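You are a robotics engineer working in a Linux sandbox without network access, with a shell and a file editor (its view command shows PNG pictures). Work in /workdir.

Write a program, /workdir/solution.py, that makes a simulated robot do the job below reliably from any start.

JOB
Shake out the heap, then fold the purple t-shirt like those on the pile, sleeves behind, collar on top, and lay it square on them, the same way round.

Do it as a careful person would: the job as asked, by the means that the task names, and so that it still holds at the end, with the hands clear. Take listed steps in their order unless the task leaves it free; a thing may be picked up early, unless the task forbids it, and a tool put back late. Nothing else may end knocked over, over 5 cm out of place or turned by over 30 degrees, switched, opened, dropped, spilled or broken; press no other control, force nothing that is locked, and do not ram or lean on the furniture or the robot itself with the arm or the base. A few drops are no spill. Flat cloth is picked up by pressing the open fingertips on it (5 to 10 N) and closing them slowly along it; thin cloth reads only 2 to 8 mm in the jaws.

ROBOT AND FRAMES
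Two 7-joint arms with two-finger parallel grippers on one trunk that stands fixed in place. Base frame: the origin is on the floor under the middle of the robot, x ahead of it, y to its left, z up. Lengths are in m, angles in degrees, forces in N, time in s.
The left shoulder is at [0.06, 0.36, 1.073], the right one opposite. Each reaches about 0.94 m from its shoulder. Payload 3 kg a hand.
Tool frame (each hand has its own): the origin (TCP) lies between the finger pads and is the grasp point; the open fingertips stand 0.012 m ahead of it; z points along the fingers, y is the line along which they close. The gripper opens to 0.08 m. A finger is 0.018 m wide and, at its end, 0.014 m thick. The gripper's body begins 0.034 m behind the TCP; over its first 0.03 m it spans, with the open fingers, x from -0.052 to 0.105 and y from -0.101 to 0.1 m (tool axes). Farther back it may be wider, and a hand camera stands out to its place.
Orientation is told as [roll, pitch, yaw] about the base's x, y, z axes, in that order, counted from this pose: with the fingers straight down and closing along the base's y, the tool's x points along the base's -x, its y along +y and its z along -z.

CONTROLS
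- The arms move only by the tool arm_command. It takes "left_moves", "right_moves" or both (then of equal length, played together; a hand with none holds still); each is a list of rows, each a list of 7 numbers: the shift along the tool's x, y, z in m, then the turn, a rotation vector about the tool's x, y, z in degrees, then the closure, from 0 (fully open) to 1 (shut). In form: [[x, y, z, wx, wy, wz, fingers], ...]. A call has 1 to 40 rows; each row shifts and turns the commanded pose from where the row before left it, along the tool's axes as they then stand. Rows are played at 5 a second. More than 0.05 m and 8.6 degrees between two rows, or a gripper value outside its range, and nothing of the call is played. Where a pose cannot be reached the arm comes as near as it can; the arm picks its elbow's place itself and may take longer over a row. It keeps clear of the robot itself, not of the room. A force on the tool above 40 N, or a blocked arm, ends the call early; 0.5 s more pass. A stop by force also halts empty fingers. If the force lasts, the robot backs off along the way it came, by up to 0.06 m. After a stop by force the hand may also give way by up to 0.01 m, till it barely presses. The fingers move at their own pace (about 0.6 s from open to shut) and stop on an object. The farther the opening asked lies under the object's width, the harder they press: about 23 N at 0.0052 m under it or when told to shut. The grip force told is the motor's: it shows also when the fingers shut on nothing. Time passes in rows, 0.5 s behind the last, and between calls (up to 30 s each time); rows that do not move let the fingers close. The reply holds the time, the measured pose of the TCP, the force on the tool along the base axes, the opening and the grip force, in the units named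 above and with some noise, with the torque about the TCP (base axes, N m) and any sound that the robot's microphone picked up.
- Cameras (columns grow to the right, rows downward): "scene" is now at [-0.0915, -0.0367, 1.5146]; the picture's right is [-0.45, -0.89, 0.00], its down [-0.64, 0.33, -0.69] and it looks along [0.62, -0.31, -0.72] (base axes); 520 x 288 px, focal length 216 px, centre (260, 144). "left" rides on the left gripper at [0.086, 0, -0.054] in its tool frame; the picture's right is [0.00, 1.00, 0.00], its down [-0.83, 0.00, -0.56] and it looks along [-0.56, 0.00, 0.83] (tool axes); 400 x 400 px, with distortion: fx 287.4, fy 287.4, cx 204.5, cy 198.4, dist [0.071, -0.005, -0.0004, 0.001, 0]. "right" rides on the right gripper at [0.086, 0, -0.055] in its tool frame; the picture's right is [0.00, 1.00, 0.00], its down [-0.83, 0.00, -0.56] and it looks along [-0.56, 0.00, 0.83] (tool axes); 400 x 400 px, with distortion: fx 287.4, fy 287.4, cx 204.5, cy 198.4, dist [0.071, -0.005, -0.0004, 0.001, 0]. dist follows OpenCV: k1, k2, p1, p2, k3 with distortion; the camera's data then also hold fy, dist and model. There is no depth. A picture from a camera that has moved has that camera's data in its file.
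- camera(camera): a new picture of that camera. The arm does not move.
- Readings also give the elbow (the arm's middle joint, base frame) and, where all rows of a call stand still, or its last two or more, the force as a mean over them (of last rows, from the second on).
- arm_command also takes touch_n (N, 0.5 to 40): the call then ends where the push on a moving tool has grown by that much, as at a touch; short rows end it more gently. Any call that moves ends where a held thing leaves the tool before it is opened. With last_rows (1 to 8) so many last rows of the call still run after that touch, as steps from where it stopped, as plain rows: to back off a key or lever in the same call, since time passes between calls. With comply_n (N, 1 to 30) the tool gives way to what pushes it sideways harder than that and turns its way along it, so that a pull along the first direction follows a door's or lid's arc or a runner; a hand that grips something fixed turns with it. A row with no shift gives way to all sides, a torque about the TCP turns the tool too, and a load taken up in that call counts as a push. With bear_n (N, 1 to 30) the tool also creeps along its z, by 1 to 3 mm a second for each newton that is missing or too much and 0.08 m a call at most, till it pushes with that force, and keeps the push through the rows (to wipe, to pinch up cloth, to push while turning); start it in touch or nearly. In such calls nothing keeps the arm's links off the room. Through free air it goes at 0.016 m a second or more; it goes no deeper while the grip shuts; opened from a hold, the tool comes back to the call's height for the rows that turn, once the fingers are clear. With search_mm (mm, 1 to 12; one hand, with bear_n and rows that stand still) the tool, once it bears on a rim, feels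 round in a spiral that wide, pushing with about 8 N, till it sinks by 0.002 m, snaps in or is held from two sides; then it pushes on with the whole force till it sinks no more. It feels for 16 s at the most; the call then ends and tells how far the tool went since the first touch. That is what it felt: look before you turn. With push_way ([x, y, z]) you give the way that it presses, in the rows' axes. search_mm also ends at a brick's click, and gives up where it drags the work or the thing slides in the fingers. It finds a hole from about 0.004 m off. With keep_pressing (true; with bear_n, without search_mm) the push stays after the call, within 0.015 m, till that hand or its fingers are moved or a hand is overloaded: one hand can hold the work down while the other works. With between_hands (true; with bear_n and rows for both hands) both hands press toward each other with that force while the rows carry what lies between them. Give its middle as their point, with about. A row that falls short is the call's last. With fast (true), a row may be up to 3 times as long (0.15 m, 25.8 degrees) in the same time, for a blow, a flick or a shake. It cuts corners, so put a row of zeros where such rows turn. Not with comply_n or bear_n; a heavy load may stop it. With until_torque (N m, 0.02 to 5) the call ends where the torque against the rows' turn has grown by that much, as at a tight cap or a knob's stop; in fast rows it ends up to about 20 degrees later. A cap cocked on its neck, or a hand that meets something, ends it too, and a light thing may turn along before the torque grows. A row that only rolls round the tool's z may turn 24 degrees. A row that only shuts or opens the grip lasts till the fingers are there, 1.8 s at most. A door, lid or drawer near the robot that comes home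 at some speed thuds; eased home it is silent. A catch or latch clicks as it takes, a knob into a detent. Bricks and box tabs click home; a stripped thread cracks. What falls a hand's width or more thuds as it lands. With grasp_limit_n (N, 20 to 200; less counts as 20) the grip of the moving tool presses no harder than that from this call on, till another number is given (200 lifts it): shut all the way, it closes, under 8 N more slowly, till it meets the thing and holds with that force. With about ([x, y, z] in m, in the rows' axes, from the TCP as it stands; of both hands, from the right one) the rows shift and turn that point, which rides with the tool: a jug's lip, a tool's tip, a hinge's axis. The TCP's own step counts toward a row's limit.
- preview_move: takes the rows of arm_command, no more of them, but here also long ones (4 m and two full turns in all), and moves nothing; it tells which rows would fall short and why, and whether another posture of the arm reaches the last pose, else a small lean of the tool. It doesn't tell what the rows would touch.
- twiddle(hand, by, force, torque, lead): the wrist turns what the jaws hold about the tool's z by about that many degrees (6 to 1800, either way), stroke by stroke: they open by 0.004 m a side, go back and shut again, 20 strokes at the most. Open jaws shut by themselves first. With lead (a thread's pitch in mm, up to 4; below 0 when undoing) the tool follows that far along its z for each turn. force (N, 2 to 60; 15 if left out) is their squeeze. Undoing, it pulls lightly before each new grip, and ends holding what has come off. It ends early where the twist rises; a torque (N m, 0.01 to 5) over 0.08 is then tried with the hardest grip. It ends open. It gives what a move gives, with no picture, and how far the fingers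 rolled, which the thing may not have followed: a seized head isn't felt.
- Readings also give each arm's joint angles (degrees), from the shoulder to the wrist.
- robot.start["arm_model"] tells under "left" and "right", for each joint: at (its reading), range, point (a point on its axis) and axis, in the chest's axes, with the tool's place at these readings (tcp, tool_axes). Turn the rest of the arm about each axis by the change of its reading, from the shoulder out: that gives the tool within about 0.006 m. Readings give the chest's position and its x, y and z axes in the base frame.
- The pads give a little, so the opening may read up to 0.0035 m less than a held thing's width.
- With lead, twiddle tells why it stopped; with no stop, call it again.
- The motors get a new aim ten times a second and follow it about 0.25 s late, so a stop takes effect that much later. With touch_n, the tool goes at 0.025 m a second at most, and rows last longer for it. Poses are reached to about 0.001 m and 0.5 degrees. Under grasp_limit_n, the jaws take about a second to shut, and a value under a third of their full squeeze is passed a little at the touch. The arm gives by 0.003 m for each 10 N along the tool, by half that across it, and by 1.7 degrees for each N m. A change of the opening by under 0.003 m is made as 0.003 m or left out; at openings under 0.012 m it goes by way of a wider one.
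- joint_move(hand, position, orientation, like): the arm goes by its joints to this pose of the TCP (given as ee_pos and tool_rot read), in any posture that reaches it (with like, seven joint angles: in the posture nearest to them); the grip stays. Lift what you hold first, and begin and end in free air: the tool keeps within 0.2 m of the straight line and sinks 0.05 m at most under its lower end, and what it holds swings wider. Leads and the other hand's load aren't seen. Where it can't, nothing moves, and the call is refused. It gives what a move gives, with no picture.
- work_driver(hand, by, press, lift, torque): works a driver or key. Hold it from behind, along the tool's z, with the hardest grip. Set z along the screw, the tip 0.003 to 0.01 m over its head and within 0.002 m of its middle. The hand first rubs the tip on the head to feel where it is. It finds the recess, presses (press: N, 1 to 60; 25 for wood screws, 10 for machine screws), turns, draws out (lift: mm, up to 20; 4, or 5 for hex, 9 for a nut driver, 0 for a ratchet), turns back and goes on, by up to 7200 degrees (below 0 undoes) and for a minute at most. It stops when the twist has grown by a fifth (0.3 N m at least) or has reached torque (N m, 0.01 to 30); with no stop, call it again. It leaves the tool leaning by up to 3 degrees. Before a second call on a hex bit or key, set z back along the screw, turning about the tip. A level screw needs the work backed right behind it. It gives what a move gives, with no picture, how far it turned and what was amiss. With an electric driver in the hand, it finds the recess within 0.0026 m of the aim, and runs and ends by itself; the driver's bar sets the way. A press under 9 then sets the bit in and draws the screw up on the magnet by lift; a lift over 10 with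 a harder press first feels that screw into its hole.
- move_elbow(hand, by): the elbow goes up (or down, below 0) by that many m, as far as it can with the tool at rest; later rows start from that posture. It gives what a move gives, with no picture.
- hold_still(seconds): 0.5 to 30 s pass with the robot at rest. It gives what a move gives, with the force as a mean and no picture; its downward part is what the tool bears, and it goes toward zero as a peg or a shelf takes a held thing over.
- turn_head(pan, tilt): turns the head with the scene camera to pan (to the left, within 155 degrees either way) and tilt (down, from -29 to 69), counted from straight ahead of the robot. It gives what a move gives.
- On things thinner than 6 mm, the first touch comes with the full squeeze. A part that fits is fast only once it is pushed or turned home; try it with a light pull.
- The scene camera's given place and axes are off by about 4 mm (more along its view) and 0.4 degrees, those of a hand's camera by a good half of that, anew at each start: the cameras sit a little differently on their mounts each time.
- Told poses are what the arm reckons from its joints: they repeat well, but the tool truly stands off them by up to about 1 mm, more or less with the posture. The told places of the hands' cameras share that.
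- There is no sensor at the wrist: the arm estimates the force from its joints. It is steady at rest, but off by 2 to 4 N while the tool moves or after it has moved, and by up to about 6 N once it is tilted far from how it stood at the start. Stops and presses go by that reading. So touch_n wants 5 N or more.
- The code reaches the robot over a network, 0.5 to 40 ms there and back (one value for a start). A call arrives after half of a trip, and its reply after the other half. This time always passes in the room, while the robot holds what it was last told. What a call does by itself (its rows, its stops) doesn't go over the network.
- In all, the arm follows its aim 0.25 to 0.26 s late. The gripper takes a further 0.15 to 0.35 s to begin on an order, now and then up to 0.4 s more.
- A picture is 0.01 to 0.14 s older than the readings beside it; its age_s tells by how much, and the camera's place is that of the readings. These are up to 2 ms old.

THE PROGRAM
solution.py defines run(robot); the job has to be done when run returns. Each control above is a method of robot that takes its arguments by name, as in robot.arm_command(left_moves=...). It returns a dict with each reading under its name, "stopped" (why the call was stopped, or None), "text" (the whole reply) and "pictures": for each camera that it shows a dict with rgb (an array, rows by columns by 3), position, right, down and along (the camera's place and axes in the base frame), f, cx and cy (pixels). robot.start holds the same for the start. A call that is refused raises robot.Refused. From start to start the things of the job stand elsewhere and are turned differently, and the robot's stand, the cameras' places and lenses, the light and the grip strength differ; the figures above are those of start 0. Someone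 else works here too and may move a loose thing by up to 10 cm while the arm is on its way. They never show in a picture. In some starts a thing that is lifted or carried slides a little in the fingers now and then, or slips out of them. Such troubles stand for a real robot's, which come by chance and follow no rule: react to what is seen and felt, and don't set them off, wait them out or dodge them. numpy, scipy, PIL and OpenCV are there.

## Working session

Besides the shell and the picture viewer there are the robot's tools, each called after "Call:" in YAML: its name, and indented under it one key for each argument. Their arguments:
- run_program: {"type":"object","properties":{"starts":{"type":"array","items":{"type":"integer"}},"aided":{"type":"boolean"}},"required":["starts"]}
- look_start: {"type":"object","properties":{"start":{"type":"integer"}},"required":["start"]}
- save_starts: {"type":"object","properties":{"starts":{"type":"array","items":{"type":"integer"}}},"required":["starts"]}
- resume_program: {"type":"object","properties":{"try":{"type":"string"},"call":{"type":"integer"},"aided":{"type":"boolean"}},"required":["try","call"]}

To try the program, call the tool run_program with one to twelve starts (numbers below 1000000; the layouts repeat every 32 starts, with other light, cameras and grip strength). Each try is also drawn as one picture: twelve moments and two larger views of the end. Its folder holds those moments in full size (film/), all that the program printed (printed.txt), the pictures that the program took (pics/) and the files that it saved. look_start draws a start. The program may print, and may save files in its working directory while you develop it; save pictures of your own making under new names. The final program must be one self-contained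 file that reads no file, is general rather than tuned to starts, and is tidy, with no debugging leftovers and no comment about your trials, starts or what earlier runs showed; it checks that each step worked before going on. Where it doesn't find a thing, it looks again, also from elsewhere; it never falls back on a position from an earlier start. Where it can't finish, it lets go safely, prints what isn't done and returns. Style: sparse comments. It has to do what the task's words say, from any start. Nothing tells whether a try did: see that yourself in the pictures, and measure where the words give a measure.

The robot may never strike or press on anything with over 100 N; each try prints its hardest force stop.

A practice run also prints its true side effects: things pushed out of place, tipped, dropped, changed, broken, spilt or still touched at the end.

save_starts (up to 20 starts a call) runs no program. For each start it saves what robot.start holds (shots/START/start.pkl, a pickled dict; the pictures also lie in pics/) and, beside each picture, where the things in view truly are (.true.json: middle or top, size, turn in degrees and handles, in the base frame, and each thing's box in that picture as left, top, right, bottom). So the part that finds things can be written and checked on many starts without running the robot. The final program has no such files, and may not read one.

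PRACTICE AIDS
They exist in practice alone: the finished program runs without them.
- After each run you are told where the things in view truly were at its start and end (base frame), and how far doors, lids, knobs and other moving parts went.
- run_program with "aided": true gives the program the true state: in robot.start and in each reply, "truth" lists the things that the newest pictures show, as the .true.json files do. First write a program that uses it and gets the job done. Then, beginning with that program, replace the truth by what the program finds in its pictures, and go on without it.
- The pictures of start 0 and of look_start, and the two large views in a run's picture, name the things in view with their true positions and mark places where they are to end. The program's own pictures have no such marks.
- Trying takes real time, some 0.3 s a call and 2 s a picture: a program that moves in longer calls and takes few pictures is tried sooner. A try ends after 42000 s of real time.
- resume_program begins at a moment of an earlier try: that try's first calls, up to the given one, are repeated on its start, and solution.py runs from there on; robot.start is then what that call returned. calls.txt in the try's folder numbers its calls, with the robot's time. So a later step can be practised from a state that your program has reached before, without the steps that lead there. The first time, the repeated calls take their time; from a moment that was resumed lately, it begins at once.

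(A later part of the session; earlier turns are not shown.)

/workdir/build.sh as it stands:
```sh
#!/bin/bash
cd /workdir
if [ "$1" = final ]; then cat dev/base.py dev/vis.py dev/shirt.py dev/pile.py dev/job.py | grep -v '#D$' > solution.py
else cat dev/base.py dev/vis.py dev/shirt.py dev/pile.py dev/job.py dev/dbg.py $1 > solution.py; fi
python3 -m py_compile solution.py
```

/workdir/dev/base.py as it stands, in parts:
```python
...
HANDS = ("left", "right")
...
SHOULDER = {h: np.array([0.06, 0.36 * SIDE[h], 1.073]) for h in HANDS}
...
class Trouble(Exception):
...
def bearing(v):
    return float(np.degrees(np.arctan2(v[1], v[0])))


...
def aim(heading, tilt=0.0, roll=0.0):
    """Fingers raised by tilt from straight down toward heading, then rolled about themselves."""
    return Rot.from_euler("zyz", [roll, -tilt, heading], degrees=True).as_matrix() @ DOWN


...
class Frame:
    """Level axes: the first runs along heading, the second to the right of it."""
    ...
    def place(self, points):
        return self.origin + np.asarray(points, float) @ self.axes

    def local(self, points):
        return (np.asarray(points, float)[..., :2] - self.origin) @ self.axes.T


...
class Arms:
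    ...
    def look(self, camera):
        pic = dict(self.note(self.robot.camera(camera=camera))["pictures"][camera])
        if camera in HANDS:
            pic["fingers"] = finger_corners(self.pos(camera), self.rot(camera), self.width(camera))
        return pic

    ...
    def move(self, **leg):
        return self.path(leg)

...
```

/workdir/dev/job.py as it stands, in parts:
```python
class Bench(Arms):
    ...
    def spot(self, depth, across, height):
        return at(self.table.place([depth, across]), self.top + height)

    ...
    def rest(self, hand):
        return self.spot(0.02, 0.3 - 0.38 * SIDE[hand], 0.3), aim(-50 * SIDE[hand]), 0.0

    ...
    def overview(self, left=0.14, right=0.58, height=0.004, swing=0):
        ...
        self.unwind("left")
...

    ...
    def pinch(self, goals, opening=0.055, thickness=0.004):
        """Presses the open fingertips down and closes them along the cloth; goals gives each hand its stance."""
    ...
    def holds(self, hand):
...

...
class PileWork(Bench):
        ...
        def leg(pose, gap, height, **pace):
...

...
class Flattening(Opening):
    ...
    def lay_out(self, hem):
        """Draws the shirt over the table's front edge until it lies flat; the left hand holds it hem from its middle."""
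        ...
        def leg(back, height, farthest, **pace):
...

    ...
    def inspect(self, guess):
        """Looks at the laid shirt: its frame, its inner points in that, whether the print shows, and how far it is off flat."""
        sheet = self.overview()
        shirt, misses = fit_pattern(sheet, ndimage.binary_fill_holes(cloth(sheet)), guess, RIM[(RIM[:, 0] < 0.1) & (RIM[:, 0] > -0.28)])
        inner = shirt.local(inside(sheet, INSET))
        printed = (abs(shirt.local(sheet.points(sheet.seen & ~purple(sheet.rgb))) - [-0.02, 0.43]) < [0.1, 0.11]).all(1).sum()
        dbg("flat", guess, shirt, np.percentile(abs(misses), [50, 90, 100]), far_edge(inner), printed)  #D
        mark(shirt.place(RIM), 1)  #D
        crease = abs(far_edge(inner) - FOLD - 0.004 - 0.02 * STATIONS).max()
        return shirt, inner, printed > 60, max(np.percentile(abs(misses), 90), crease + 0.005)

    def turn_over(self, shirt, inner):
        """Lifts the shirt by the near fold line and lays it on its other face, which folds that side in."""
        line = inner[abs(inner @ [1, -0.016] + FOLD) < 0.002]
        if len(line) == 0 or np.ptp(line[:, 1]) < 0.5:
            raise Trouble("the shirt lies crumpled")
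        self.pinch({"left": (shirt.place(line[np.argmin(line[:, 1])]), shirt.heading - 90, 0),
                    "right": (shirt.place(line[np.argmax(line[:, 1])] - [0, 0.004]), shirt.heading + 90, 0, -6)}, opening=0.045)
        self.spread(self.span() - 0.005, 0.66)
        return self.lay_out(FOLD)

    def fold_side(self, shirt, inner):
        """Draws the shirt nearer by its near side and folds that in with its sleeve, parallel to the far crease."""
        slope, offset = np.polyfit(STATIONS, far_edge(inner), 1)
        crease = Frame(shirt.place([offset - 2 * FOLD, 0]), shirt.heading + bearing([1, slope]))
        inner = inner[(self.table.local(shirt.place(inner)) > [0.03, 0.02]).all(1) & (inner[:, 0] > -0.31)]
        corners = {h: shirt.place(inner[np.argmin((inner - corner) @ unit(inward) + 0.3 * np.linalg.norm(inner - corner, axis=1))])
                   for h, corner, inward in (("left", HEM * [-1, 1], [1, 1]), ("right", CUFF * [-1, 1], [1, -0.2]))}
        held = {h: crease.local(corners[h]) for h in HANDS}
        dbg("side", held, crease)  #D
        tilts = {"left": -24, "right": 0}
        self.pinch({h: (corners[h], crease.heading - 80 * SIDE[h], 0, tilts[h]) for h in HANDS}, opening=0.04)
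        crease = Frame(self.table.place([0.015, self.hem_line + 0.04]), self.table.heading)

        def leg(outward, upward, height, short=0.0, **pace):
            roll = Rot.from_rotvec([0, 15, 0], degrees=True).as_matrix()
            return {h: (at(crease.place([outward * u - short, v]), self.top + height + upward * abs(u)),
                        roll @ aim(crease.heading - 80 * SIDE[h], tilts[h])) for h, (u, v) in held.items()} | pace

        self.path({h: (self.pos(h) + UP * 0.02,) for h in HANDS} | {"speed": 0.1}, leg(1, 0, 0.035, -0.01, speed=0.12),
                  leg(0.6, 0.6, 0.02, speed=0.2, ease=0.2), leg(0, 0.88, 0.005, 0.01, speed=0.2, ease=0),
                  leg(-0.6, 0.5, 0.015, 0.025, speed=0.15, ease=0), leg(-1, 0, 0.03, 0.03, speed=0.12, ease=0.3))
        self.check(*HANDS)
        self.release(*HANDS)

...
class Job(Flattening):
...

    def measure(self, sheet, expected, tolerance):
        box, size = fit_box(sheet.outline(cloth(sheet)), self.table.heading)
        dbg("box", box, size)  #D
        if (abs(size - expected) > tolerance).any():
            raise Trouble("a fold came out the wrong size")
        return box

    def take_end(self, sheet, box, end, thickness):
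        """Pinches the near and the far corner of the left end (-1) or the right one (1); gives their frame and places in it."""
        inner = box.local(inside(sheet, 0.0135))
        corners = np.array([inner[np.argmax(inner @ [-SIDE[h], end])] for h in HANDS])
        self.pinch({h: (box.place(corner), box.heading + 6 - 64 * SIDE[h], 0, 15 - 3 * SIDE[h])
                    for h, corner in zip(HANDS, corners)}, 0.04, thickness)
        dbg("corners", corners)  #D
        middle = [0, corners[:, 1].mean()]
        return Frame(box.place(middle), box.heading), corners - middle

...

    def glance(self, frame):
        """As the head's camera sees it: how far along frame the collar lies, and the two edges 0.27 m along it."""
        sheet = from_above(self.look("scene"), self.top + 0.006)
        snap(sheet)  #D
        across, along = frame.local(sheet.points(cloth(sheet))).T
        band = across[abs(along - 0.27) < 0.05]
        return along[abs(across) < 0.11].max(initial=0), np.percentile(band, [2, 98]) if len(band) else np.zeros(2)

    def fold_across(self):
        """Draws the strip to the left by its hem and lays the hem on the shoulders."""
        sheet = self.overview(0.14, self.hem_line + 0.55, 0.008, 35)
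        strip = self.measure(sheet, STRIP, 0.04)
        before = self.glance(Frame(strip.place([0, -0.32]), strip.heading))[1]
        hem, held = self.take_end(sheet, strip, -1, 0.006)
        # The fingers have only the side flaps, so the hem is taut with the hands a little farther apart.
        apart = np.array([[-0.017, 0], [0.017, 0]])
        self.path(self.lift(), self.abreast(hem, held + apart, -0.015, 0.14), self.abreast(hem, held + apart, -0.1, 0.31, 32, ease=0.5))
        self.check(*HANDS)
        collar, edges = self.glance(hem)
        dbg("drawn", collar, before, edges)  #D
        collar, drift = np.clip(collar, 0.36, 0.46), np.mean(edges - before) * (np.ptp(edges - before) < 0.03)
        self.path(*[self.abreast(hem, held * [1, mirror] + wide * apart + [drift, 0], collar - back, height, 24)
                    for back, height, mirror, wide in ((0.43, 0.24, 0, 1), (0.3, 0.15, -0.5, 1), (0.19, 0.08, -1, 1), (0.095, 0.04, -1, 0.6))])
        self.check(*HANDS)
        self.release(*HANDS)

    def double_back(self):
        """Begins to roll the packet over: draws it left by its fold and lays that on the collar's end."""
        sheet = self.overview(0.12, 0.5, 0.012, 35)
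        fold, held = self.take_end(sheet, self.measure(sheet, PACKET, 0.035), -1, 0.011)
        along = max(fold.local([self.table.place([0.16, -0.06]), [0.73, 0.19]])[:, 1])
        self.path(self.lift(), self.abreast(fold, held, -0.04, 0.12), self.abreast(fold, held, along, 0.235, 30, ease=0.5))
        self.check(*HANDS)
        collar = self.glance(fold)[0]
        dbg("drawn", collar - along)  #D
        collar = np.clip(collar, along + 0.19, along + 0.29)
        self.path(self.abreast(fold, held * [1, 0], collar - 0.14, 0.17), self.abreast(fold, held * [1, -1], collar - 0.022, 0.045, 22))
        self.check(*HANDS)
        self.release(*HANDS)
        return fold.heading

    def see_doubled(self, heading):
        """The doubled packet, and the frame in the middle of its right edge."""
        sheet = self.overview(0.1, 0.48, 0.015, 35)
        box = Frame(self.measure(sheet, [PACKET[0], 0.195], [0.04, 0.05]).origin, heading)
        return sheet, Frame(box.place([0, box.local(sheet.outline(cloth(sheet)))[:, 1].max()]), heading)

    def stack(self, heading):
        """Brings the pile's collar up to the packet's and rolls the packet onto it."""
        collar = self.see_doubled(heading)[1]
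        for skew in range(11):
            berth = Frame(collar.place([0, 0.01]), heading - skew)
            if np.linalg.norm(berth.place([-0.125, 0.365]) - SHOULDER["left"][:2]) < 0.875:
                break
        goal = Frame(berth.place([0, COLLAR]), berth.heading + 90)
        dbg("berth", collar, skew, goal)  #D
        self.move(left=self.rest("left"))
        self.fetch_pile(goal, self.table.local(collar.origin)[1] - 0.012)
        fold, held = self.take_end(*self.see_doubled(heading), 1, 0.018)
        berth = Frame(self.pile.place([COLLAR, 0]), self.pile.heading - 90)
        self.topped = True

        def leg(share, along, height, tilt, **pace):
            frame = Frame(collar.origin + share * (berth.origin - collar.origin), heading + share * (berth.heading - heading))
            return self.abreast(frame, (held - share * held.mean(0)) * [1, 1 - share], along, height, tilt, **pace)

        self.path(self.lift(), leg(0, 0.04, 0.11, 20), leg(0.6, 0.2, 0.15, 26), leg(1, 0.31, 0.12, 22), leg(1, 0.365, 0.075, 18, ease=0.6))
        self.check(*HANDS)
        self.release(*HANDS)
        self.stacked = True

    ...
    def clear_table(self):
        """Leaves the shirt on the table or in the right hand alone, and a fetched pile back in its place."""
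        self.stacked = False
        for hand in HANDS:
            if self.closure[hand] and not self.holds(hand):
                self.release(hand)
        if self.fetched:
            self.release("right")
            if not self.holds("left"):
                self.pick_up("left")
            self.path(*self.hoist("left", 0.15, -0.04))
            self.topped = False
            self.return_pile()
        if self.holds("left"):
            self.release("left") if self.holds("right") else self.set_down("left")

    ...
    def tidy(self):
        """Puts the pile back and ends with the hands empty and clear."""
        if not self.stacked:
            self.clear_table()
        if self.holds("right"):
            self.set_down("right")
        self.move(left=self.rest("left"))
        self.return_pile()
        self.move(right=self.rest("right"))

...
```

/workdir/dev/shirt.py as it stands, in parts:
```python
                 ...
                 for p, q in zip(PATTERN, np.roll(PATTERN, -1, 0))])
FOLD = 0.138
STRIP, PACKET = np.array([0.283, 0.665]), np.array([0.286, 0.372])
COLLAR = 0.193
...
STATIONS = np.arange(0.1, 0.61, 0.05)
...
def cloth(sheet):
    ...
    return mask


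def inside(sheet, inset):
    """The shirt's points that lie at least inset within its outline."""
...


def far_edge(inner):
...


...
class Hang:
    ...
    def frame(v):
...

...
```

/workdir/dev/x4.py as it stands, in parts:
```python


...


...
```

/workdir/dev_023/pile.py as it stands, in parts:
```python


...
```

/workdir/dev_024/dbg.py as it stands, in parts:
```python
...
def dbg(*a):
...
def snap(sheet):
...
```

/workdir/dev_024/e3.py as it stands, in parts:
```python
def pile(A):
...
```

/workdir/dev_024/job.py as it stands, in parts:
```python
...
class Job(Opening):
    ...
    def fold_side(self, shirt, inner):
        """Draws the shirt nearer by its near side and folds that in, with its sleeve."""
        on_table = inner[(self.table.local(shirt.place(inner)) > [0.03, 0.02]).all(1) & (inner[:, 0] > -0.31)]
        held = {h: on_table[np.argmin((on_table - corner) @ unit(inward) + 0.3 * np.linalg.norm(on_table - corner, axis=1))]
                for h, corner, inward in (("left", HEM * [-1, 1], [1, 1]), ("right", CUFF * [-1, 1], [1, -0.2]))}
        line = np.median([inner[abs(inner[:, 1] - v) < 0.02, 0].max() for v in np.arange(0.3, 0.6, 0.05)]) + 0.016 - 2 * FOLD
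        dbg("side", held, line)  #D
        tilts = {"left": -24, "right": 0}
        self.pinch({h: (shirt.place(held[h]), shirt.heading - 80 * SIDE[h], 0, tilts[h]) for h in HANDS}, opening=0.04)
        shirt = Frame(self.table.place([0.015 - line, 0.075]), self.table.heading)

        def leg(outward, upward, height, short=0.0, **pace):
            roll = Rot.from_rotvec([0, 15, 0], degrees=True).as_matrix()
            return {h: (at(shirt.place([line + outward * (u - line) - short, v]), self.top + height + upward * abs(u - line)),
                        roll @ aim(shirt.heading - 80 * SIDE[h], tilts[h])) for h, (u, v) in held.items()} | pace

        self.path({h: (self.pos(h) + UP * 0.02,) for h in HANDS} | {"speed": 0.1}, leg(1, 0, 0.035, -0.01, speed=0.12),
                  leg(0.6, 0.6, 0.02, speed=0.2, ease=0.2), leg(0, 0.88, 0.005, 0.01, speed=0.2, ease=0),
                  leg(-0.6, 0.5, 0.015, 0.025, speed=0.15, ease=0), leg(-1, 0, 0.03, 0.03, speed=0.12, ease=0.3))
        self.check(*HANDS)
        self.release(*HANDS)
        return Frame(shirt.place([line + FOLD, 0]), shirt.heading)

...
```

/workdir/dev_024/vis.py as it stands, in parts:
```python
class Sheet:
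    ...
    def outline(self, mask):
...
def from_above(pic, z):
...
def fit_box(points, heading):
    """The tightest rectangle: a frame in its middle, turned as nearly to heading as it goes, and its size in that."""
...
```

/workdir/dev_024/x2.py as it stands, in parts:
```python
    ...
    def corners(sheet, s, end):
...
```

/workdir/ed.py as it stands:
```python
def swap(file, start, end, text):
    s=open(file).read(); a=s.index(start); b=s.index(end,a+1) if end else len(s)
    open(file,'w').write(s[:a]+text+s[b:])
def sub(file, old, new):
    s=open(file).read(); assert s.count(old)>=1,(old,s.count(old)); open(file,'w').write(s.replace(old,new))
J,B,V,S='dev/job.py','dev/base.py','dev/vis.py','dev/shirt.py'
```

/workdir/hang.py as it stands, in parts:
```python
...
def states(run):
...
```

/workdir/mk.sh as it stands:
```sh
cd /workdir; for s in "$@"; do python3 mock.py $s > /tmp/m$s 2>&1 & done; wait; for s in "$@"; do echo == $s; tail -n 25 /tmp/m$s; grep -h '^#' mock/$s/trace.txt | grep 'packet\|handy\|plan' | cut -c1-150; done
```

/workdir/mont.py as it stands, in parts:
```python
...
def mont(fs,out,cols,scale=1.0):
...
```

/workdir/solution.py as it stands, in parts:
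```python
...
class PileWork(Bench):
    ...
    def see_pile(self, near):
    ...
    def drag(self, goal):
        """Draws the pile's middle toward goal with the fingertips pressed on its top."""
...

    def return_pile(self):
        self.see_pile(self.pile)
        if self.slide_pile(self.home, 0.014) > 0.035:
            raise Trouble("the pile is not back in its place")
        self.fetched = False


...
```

View /workdir/pics/m.png

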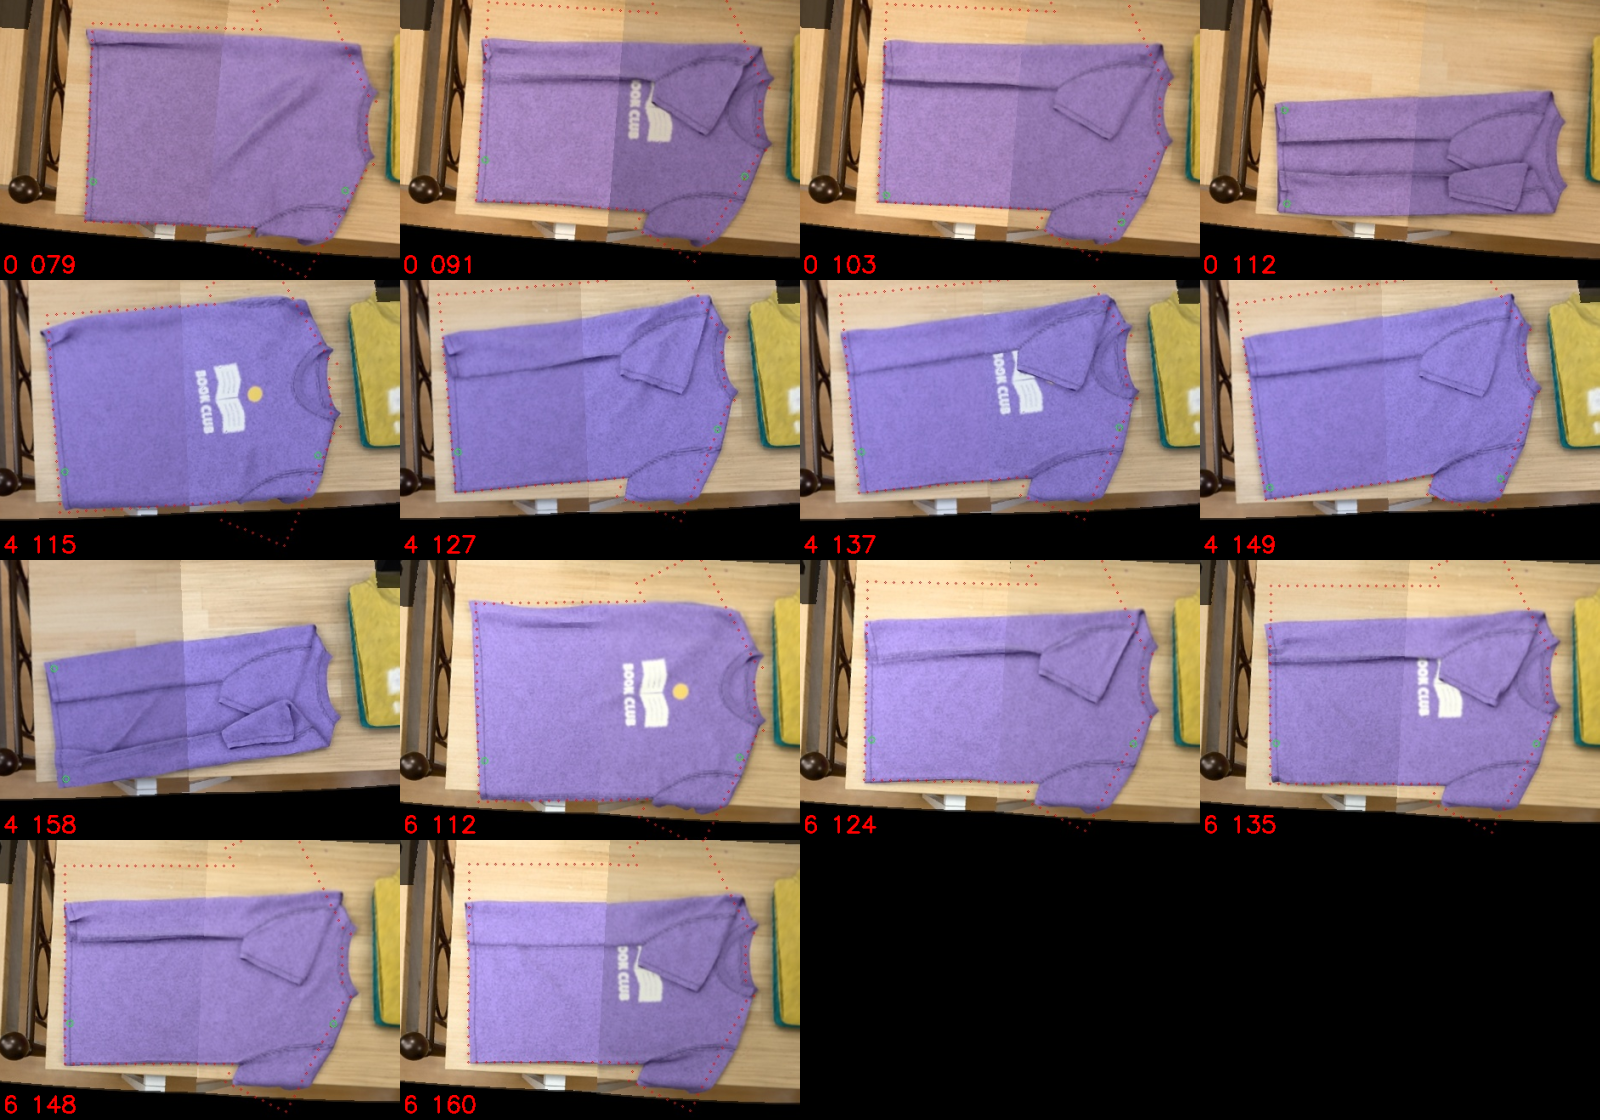

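```bash
cd /workdir && cat > /tmp/e.py <<'EOF'
from ed import *
sub(J,'abs(far_edge(inner) - FOLD - 0.004 - 0.02 * STATIONS).max()','abs(far_edge(inner) - 0.125 - 0.05 * STATIONS).max()')
sub(J,'max(np.percentile(abs(misses), 90), crease + 0.005)','max(np.percentile(abs(misses), 85), crease)')
sub(J,'line = inner[abs(inner @ [1, -0.016] + FOLD) < 0.002]','line = inner[abs(inner @ [1, 0.012] + 0.12) < 0.002]')
sub(J,'''        slope, offset = np.polyfit(STATIONS, far_edge(inner), 1)
        crease = Frame(shirt.place([offset - 2 * FOLD, 0]), shirt.heading + bearing([1, slope]))''',
'''        # The strip narrows toward the hem, so that the hem stays hidden under the chest.
        slope, offset = np.polyfit(STATIONS, far_edge(inner) - 0.248 - 0.038 * STATIONS, 1)
        crease = Frame(shirt.place([offset, 0]), shirt.heading + bearing([1, slope]))''')
sub(J,'folds that in with its sleeve, parallel to the far crease.','folds that in, with its sleeve.')
sub(J,'crease = Frame(self.table.place([0.015, self.hem_line + 0.04]), self.table.heading)','crease = Frame(self.table.place([0.026, self.hem_line + 0.04]), self.table.heading - 1)')
sub(S,'FOLD = 0.138','FOLD = 0.13')
sub(S,'np.array([0.283, 0.665])','np.array([0.278, 0.67])')
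sub(J,'return self.lay_out(FOLD)','return self.lay_out(0.12)')
swap(J,'    def measure(','    def take_end(','''    def measure(self, sheet, expected, tolerance):
        """Checks the size of the folded shirt and gives the frame on its middle line."""
        box, size = fit_box(sheet.outline(cloth(sheet)), self.table.heading)
        dbg("box", box, size)  #D
        if (abs(size - expected) > tolerance).any():
            raise Trouble("a fold came out the wrong size")
        points = box.local(inside(sheet, 0))
        left, right = (points[abs(points[:, 1] - v) < 0.012].mean(0) for v in (0.04 - size[1] / 2, size[1] / 2 - 0.065))
        return Frame(box.place((left + right) / 2), box.heading + bearing((right - left)[::-1]))

''')
sub(J,'''for h in HANDS])
        self.pinch({h: (box.place(corner)''','''for h in HANDS])
        corners[:, 0] += max(0.222 - np.ptp(corners[:, 0]), 0) * np.array([-0.5, 0.5])
        self.pinch({h: (box.place(corner)''')
sub(J,'dbg("corners", corners)','dbg("corners", box, corners)')
swap(J,'    def glance(','        hem, held = self.take_end','''    def glance(self, frame, back=0.1):
        """As the head's camera sees it: how far along frame the collar lies, and the two edges so far back from it."""
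        sheet = from_above(self.look("scene"), self.top + 0.006)
        snap(sheet)  #D
        across, along = frame.local(sheet.points(cloth(sheet))).T
        collar = along[abs(across) < 0.11].max(initial=-1)
        band = across[abs(along - collar + back) < 0.03]
        return collar, np.percentile(band, [2, 98]) if len(band) else np.zeros(2)

    def fold_across(self):
        """Draws the strip to the left by its hem and lays the hem on the shoulders."""
        sheet = self.overview(0.14, self.hem_line + 0.55, 0.008, 35)
        strip = self.measure(sheet, STRIP, 0.04)
        before = self.glance(strip, 0.2)[1]
''')
sub(J,'self.measure(sheet, PACKET, 0.035)','self.measure(sheet, [0.28, 0.35], 0.04)')
swap(J,'    def see_doubled(','        for skew in range','''    def see_doubled(self, heading):
        """The doubled packet, the frame in the middle of its right edge, and its length."""
        sheet = self.overview(0.1, 0.48, 0.015, 35)
        box = Frame(self.measure(sheet, [0.285, 0.19], 0.05).origin, heading)
        along = box.local(sheet.outline(cloth(sheet)))[:, 1]
        return sheet, Frame(box.place([0, along.max()]), heading), np.ptp(along)

    def stack(self, heading):
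        """Brings the pile's collar up to the packet's and rolls the packet onto it."""
        collar = self.see_doubled(heading)[1]
''')
sub(J,'''        fold, held = self.take_end(*self.see_doubled(heading), 1, 0.018)
''','''        sheet, collar, length = self.see_doubled(heading)
        fold, held = self.take_end(sheet, collar, 1, 0.018)
        end = np.clip(length + collar.local(fold.origin)[1] / 2 + 0.18, 0.35, 0.37)
        dbg("roll", length, end)  #D
''')
sub(J,'leg(1, 0.365, 0.075, 18, ease=0.6)','leg(1, end, 0.075, 18, ease=0.6)')
sub(J,'berth.place([-0.125, 0.365]) - SHOULDER["left"][:2]) < 0.875','berth.place([-0.125, 0.36]) - SHOULDER["left"][:2]) < 0.88')
sub(J,'if self.closure[hand] and not self.holds(hand)','if self.closure[hand] > 0.1 and not self.holds(hand)')
sub(J,'self.move(right=self.rest("right"))','self.move(right=(self.spot(0, 0.42, 0.35), aim(0), 0.0))')
EOF
PYTHONPATH=. python3 /tmp/e.py; grep -n 'FOLD' dev/*.py | grep -v 'old\|/e[0-9]'
./build.sh dev/x4.py; FLAT=0.749,0.06,-1,0.4569,0.1022,-2.5,0.7487 bash mk.sh 0 | head -5; grep '^#' mock/0/trace.txt | grep -v 'plan\|pile\|expect' | cut -c1-200
printf '\n\nPATIENCE = 400\n' > dev/x6.py; ./build.sh dev/x6.py; time bash mk.sh 0 1 | grep -v plan
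```

```text
dev/job.py:395:        shirt = Frame(self.table.place([depth - FOLD, self.hem_line + 0.005]), self.table.heading + 5)
dev/job.py:396:        held = {"left": (hem, 0.015), "right": (FOLD, 0.01 + np.sqrt(self.span() ** 2 - (hem - FOLD) ** 2))}
dev/job.py:403:                  leg(0.07, 0.14, FOLD + 0.015, speed=0.2, ease=0.3), leg(0, 0.025, FOLD, speed=0.15))
dev/shirt.py:9:FOLD = 0.13
== 0
back: the shirt does not lie neatly on the pile
tidy: the pile is not in view
end 160.4999999999993 Frame([0.529,-0.4378],52.5) ((0.709, -0.791), -4) [-0.0131,-0.2023] [0.2952,0.1973]
# plan 0.0882 [[90,0.0368,-75.41],[0,0.0766,73.79]]
# flat Frame([0.749,0.0771],-0.1) Frame([0.742,0.0603],-1.3) [0.0021,0.0098,0.0234] [0.1443,0.1458,0.1448,0.1439,0.143,0.1445,0.1435,0.1426,0.1441,0.1453,0.1482] 0
# side {left:[-0.1106,0.0213],right:[-0.1437,0.5481]} Frame([0.6377,0.0628],-3.4)
# box Frame([0.59,-0.287],0.0) [0.3,0.646]
# corners Frame([0.5961,-0.274],-1.4) [[-0.1188,-0.2813],[0.121,-0.295]]
# drawn 0.372 [-0.1484,0.1414] [-0.1461,0.1471]
# box Frame([0.6,-0.18],0.0) [0.308,0.352]
# corners Frame([0.5949,-0.1675],1.2) [[-0.1278,-0.1522],[0.128,-0.1369]]
# drawn 0.1713
# box Frame([0.6041,0.0321],0.5) [0.3048,0.17]
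# berth Frame([0.6024,-0.0515],1.2) 3 Frame([0.5965,-0.2544],88.2)
# box Frame([0.6041,0.0331],0.5) [0.3048,0.168]
# corners Frame([0.6026,-0.0495],1.2) [[-0.1361,-0.0243],[0.1287,-0.0609]]
# roll 0.168 0.35
# judge [[0.0132,-0.1164],[0.0207,0.0168]] 0.8924 False
== 0
fold: the shirt did not open out
fold: the shirt did not open out
fold: the right hand holds nothing
fold: the shirt did not open out
Not done: the shirt does not lie neatly folded on the pile.
tidy: the pile is not back in its place
tidy: the pile is not back in its place
tidy: the pile is not back in its place
Not done: the pile is not back in its place.
end 441.99999999998585 Frame([0.7332,-0.8566],2.3) ((0.709, -0.791), -4) [-0.1484,-0.7399] [0.0204,-0.5937]
== 1
fold: the shirt did not open out
fold: the shirt did not open out
fold: the shirt did not open out
Not done: the shirt does not lie neatly folded on the pile.
tidy: the pile is not back in its place
tidy: the pile is not back in its place
tidy: the pile is not back in its place
Not done: the pile is not back in its place.
end 479.2999999999839 Frame([0.8142,-0.7601],18.6) ((0.737, -0.573), 4) [-0.0166,-0.707] [0.1399,-0.5764]
real	2m34.549s
user	4m52.725s
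sys	0m1.920s
```

```bash
cd /workdir && grep '^# \(plan\|pile\|survey\)' mock/0/trace.txt | head -24 | cut -c1-150;  grep '^# \(plan\|pile\|survey\)' mock/1/trace.txt | head -14 | cut -c1-150
```

```text
# pile Frame([0.7102,-0.7918],-4.0) [0.3484,0.2781]
# survey 0.7443 Frame([0.4717,0.0973],-4.8) Frame([0.7102,-0.7918],-4.0)
# pile Frame([0.7052,-0.8571],-4.7) [0.3482,0.2779]
# pile Frame([0.7053,-0.8569],-4.8) [0.3481,0.2779]
# plan 0.0665 [[0,0.027,260]]
# pile Frame([0.7344,-0.8577],2.2) [0.3483,0.2778]
# plan 0.061 []
# pile Frame([0.7344,-0.8577],2.2) [0.3483,0.2778]
# plan 0.061 []
# pile Frame([0.7344,-0.8577],2.2) [0.3483,0.2778]
# plan 0.061 []
# pile Frame([0.7384,-0.5726],4.0) [0.3484,0.278]
# survey 0.7443 Frame([0.4507,0.1438],2.2) Frame([0.7384,-0.5726],4.0)
# pile Frame([0.745,-0.774],0.0) [0.346,0.276]
# pile Frame([0.745,-0.774],0.0) [0.346,0.276]
# plan 0.2082 [[0,0.0706,260]]
# pile Frame([0.8158,-0.7609],18.6) [0.3483,0.278]
# plan 0.1803 []
# pile Frame([0.8158,-0.7609],18.6) [0.3483,0.278]
# plan 0.1803 []
# pile Frame([0.8158,-0.7609],18.6) [0.3483,0.278]
# plan 0.1803 []
```

```bash
cd /workdir && cat > /tmp/e.py <<'EOF'
from ed import *
sub(J,'''    def return_pile(self):
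        self.see_pile(self.pile)
''','''    def return_pile(self):
        """Pushes the pile home; from beyond its place it has to be drawn."""
        self.see_pile(self.pile)
        if self.home.local(self.pile.origin).max() > 0.03 and not self.topped:
            self.drag(self.home.place([-0.01, -0.01]))
''')
EOF
PYTHONPATH=. python3 /tmp/e.py; printf '\n\nPATIENCE = 170\n' > dev/x6.py; ./build.sh dev/x6.py; python3 -m pyflakes solution.py 2>/dev/null
```

```text
(no output)
```

Call:
run_program:
  starts: [33,35,41,46,59,61]
  aided: true

```text
start 33: the program ran to its end; ended at 229 s after 107 calls; force stops 0; side effects: none; picture: runs/026_start33/film.png
truly, at the start (base frame, m): purple t-shirt middle [0.673, -0.25, 0.788], its own corners (two of the hem, then the upper outer ends) [[0.539, -0.204, 0.749], [0.674, -0.232, 0.749], [0.586, -0.325, 0.75], [0.605, -0.17, 0.748]], the middle of its top edge [0.812, -0.262, 0.756], 13% lying open; folded yellow t-shirt middle [0.715, -0.555, 0.777], turned -89.0 degrees; folded teal t-shirt middle [0.721, -0.561, 0.756], turned -92.0 degrees
truly, at the end (base frame, m): purple t-shirt middle [0.672, -0.125, 0.8], its own corners (two of the hem, then the upper outer ends) [[0.714, -0.008, 0.758], [0.73, -0.165, 0.826], [0.652, -0.138, 0.748], [0.622, -0.155, 0.829]], the middle of its top edge [0.625, -0.151, 0.751], 10% lying open; paperback book middle [0.638, 0.462, 0.739], turned -85.0 degrees; paperback book middle [0.64, 0.459, 0.728], turned -89.0 degrees
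fold: the shirt did not open out
fold: stopped in row 11 (left hand): the held thing left the tool; the commanded pose is now the measured one
Not done: the shirt does not lie neatly folded on the pile.

start 35: the program ran to its end; ended at 246 s after 134 calls; force stops 0; side effects: none; picture: runs/026_start35/film.png
truly, at the start (base frame, m): purple t-shirt middle [0.638, -0.305, 0.795], its own corners (two of the hem, then the upper outer ends) [[0.702, -0.402, 0.754], [0.684, -0.34, 0.754], [0.745, -0.229, 0.763], [0.715, -0.314, 0.754]], the middle of its top edge [0.619, -0.231, 0.776], 13% lying open
truly, at the end (base frame, m): purple t-shirt middle [0.639, -0.171, 0.793], its own corners (two of the hem, then the upper outer ends) [[0.677, -0.203, 0.773], [0.633, -0.208, 0.844], [0.577, -0.125, 0.767], [0.607, -0.198, 0.754]], the middle of its top edge [0.625, -0.107, 0.755], 12% lying open; paperback book middle [0.658, 0.418, 0.745], turned -89.0 degrees; paperback book middle [0.66, 0.414, 0.734], turned -93.0 degrees
truly, parts that move: top C key turns from 0 (shut) to 5 (open) degrees: -0 at the start, -0 to -0 on the way, -0 at the end; high B key turns from 0 (shut) to 5 (open) degrees: -0 at the start, -0 to -0 on the way, -0 at the end; high E key turns from 0 (shut) to 5 (open) degrees: -0 at the start, -0 to -0 on the way, -0 at the end; middle B key turns from 0 (shut) to 5 (open) degrees: -0 at the start, -0 to -0 on the way, -0 at the end
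fold: stopped in row 4 (left hand): the held thing left the tool; the commanded pose is now the measured one
fold: the shirt did not open out
Not done: the shirt does not lie neatly folded on the pile.

start 41: the program ran to its end; ended at 250 s after 134 calls; force stops 0; side effects: none; picture: runs/026_start41/film.png
truly, at the start (base frame, m): purple t-shirt middle [0.664, -0.279, 0.785], its own corners (two of the hem, then the upper outer ends) [[0.604, -0.15, 0.746], [0.677, -0.267, 0.745], [0.549, -0.268, 0.747], [0.674, -0.175, 0.745]], the middle of its top edge [0.752, -0.388, 0.753], 13% lying open; folded yellow t-shirt middle [0.684, -0.68, 0.773], turned -104.0 degrees; folded teal t-shirt middle [0.686, -0.688, 0.753], turned -107.0 degrees
truly, at the end (base frame, m): purple t-shirt middle [0.713, -0.352, 0.754], its own corners (two of the hem, then the upper outer ends) [[0.635, -0.021, 0.748], [0.748, -0.034, 0.75], [0.683, -0.506, 0.77], [0.46, -0.483, 0.748]], the middle of its top edge [0.774, -0.556, 0.746], 49% lying open; paperback book middle [0.654, 0.433, 0.736], turned -87.0 degrees; paperback book middle [0.656, 0.429, 0.725], turned -91.0 degrees
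truly, parts that move: top C key turns from 0 (shut) to 5 (open) degrees: -0 at the start, -0 to -0 on the way, -0 at the end; high B key turns from 0 (shut) to 5 (open) degrees: -0 at the start, -0 to -0 on the way, -0 at the end; high E key turns from 0 (shut) to 5 (open) degrees: -0 at the start, -0 to -0 on the way, -0 at the end
fold: the shirt would not lie flat
Not done: the shirt does not lie neatly folded on the pile.

start 46: the program ran to its end; ended at 403 s after 203 calls; force stops 0; side effects: none; picture: runs/026_start46/film.png
truly, at the start (base frame, m): purple t-shirt middle [0.7, -0.162, 0.78], its own corners (two of the hem, then the upper outer ends) [[0.606, -0.269, 0.74], [0.684, -0.155, 0.74], [0.736, -0.272, 0.742], [0.601, -0.195, 0.74]], the middle of its top edge [0.764, -0.038, 0.748], 13% lying open
truly, at the end (base frame, m): purple t-shirt middle [0.763, -0.506, 0.789], its own corners (two of the hem, then the upper outer ends) [[0.78, -0.412, 0.785], [0.892, -0.542, 0.78], [0.866, -0.433, 0.79], [0.866, -0.407, 0.779]], the middle of its top edge [0.97, -0.475, 0.762], 32% lying open; paperback book middle [0.566, 0.537, 0.731], turned -77.0 degrees; paperback book middle [0.569, 0.534, 0.72], turned -81.0 degrees
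fold: the shirt does not lie neatly on the pile
Not done: the shirt does not lie neatly folded on the pile.

start 59: the program ran to its end; ended at 261 s after 131 calls; force stops 0; side effects: none; picture: runs/026_start59/film.png
truly, at the start (base frame, m): purple t-shirt middle [0.712, -0.154, 0.789], its own corners (two of the hem, then the upper outer ends) [[0.726, -0.296, 0.75], [0.695, -0.161, 0.75], [0.817, -0.202, 0.751], [0.668, -0.249, 0.749]], the middle of its top edge [0.664, -0.023, 0.757], 13% lying open; paperback book middle [0.578, 0.542, 0.74], turned -78.0 degrees; paperback book middle [0.581, 0.54, 0.729], turned -82.0 degrees
truly, at the end (base frame, m): purple t-shirt middle [0.693, -0.038, 0.789], its own corners (two of the hem, then the upper outer ends) [[0.688, -0.056, 0.865], [0.576, 0.012, 0.776], [0.68, -0.002, 0.749], [0.676, -0.144, 0.776]], the middle of its top edge [0.618, -0.098, 0.75], 14% lying open; paperback book middle [0.578, 0.542, 0.74], turned -78.0 degrees; paperback book middle [0.581, 0.54, 0.729], turned -82.0 degrees
fold: the shirt did not open out
fold: the shirt did not open out
fold: the shirt did not open out
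Not done: the shirt does not lie neatly folded on the pile.

start 61: the program ran to its end; ended at 448 s after 221 calls; force stops 1, the hardest at 40 N; side effects: none; picture: runs/026_start61/film.png
truly, at the start (base frame, m): purple t-shirt middle [0.631, -0.346, 0.785], its own corners (two of the hem, then the upper outer ends) [[0.581, -0.45, 0.744], [0.625, -0.403, 0.744], [0.751, -0.398, 0.753], [0.663, -0.416, 0.743]], the middle of its top edge [0.684, -0.291, 0.765], 13% lying open
truly, at the end (base frame, m): purple t-shirt middle [0.624, -0.75, 0.791], its own corners (two of the hem, then the upper outer ends) [[0.681, -0.645, 0.79], [0.724, -0.809, 0.787], [0.709, -0.677, 0.794], [0.712, -0.623, 0.782]], the middle of its top edge [0.825, -0.72, 0.762], 33% lying open; paperback book middle [0.675, 0.367, 0.734], turned -91.0 degrees; paperback book middle [0.677, 0.363, 0.723], turned -95.0 degrees
truly, parts that move: top C key turns from 0 (shut) to 5 (open) degrees: -0 at the start, -0 to -0 on the way, -0 at the end; high B key turns from 0 (shut) to 5 (open) degrees: -0 at the start, -0 to -0 on the way, -0 at the end; high E key turns from 0 (shut) to 5 (open) degrees: -0 at the start, -0 to -0 on the way, -0 at the end; middle B key turns from 0 (shut) to 5 (open) degrees: -0 at the start, -0 to -0 on the way, -0 at the end
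fold: the shirt does not lie neatly on the pile
Not done: the shirt does not lie neatly folded on the pile.
```

```bash
cd /workdir; cp -r dev dev_026; for s in 33 35 41 46 59 61; do echo == $s $(grep -o '[0-9][0-9]:[0-9][0-9]:[0-9][0-9]' runs/026_start$s/trace.txt | sed -n '1p;$p'); awk '/^[0-9]/{c=$1;t=$2} /^# (length|hold|TROUBLE)/{sub(/^# (hold )?/,""); sub(/length /,"L"); printf "%s:%s | ", c, substr($0,1,22)} END{print ""}' runs/026_start$s/trace.txt; done; for s in 46 61; do echo == $s; grep '^# \(flat\|side\|box\|corners\|drawn\|berth\|roll\|judge\)' runs/026_start$s/trace.txt | cut -c1-190; done; python3 - <<'EOF'
from hang import *
ims=[]
for d in ('runs/026_start46','runs/026_start61'):
    fs=sorted(glob.glob(d+'/v*.jpg'))[-9:]
    for f in [fs[i] for i in (0,1,4,7,8)]:
        im=cv2.imread(f)[100:420,90:530].copy(); cv2.putText(im,d[-2:]+' '+f[-7:-4],(3,310),0,0.7,(0,0,255),2); ims.append(im)
    S=states(d); im=cv2.imread(S[-1]['file'])[:291]; ims.append(cv2.resize(im,(440,320)))
mont(ims,'pics/m.png',3,1.1)
EOF
```

```text
== 33 08:43:01 10:28:55
17:L0.52 | 24:L0.67 | 32:L0.736 | 39:L0.734 | 49:tangle | 49:TROUBLE the shirt did  | 52:L0.758 | 59:L0.718 | 66:L0.744 | 74:L0.746 | 87:hem and far cuff | 94:TROUBLE stopped in row | 
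== 35 08:43:01 10:31:45
17:L0.332 | 24:L0.752 | 37:cuff and far hem | 49:cuffs | 63:hem and far cuff | 74:hem and shoulder | 84:TROUBLE stopped in row | 87:L0.688 | 94:L0.83 | 106:cuffs | 117:tangle | 117:TROUBLE the shirt did  | 
== 41 08:43:01 10:24:34
17:L0.304 | 24:L0.728 | 32:L0.752 | 46:cuff and far hem | 60:cuffs | 72:hem and far cuff | 82:hem and shoulder | 115:TROUBLE the shirt woul | 
== 46 08:43:01 10:42:07
21:L0.476 | 28:L0.684 | 35:L0.772 | 45:cuffs | 57:cuffs | 70:hem and far cuff | 81:hem and shoulder | 189:TROUBLE the shirt does | 
== 59 08:43:01 10:29:46
20:L0.34 | 27:L0.7 | 35:L0.69 | 42:L0.744 | 56:tangle | 56:TROUBLE the shirt did  | 59:L0.722 | 67:L0.764 | 79:tangle | 79:TROUBLE the shirt did  | 82:L0.742 | 89:L0.702 | 97:L0.748 | 111:tangle | 111:TROUBLE the shirt did  | 
== 61 08:43:01 10:44:20
17:L0.464 | 25:L0.74 | 33:L0.732 | 41:L0.786 | 54:cuff and far hem | 67:cuffs | 81:hem and far cuff | 92:hem and shoulder | 204:TROUBLE the shirt does | 
== 46
# flat Frame([0.6971,0.1164],11.8) Frame([0.6679,0.061],8.4) [0.0109,0.0319,0.0452] [0.2111,0.2154,0.2159,0.2209,0.2238,0.2286,0.2308,0.2342,0.241,0.2429,0.2053] 2600
# flat Frame([0.6971,0.1164],11.8) Frame([0.672,0.1057],11.5) [0.0037,0.0206,0.0243] [0.1517,0.155,0.1576,0.1587,0.1592,0.1621,0.1659,0.1692,0.1722,0.1782,0.1835] 0
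# flat Frame([0.6971,0.1164],11.8) Frame([0.7011,0.0918],10.0) [0.0064,0.0179,0.0205] [0.1409,0.146,0.1493,0.1491,0.153,0.1574,0.1586,0.1632,0.1683,0.175,0.18] 1512
# flat Frame([0.6971,0.1164],11.8) Frame([0.6844,0.115],10.9) [0.0036,0.0211,0.0253] [0.1402,0.1433,0.146,0.1462,0.1401,0.1444,0.1511,0.1554,0.1605,0.1679,0.1729] 0
# side {left:[-0.0981,0.0144],right:[-0.1541,0.567]} Frame([0.5689,0.0928],12.2)
# box Frame([0.6226,-0.2637],8.5) [0.2909,0.6809]
# corners Frame([0.6264,-0.2505],7.4) [[-0.1135,-0.3116],[0.1108,-0.3149]]
# drawn 0.4028 [-0.1138,0.1615] [-0.1166,0.1656]
# box Frame([0.6163,-0.186],5.8) [0.292,0.3552]
# corners Frame([0.6179,-0.1732],5.3) [[-0.1278,-0.1357],[0.1266,-0.1501]]
# drawn 0.1829
# box Frame([0.5975,0.0664],5.5) [0.3147,0.2207]
# berth Frame([0.6097,-0.0435],5.3) 6 Frame([0.6084,-0.2465],89.3)
# box Frame([0.5983,0.0681],6.6) [0.3159,0.2197]
# corners Frame([0.6106,-0.0435],5.3) [[-0.1179,-0.0125],[0.107,-0.0336]]
# roll 0.2214 0.37
# judge [[0.021,0.002],[0.005,0.036]] 0.8863 True
== 61
# flat Frame([0.7143,0.0119],-1.8) Frame([0.662,-0.0008],-4.9) [0.0035,0.0127,0.043] [0.2037,0.2093,0.2136,0.2159,0.2202,0.2228,0.2267,0.2262,0.2228,0.2199,0.2213] 0
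# flat Frame([0.7143,0.0119],-1.8) Frame([0.6993,0.0087],-2.8) [0.0026,0.0218,0.0287] [0.1434,0.1431,0.1434,0.1436,0.1439,0.1489,0.1513,0.1538,0.1562,0.1607,0.1666] 1438
# flat Frame([0.7143,0.0119],-1.8) Frame([0.7112,-0.0065],-4.9) [0.0025,0.0207,0.0233] [0.1385,0.1389,0.1403,0.1421,0.1483,0.1505,0.1518,0.153,0.1533,0.1575,0.1657] 0
# side {left:[-0.1001,0.0187],right:[-0.1382,0.5689]} Frame([0.5952,0.0034],-4.2)
# box Frame([0.5555,-0.3448],-5.7) [0.2876,0.6842]
# corners Frame([0.5611,-0.3328],-5.9) [[-0.1223,-0.3159],[0.1235,-0.3112]]
# drawn 0.4188 [-0.1356,0.1349] [-0.1247,0.1431]
# box Frame([0.5823,-0.2717],-9.6) [0.3052,0.3575]
# corners Frame([0.5826,-0.2591],-10.7) [[-0.1357,-0.1444],[0.1283,-0.1474]]
# drawn 0.2144
# box Frame([0.6318,-0.0063],-9.2) [0.3238,0.2173]
# berth Frame([0.6188,-0.1159],-10.7) 3 Frame([0.5713,-0.3132],76.3)
# box Frame([0.6312,-0.007],-9.6) [0.3238,0.2182]
# corners Frame([0.6186,-0.1169],-10.7) [[-0.134,-0.0164],[0.1274,-0.023]]
# roll 0.2207 0.37
# judge [[0.0115,-0.0121],[0.0262,0.0294]] 0.8757 True
```

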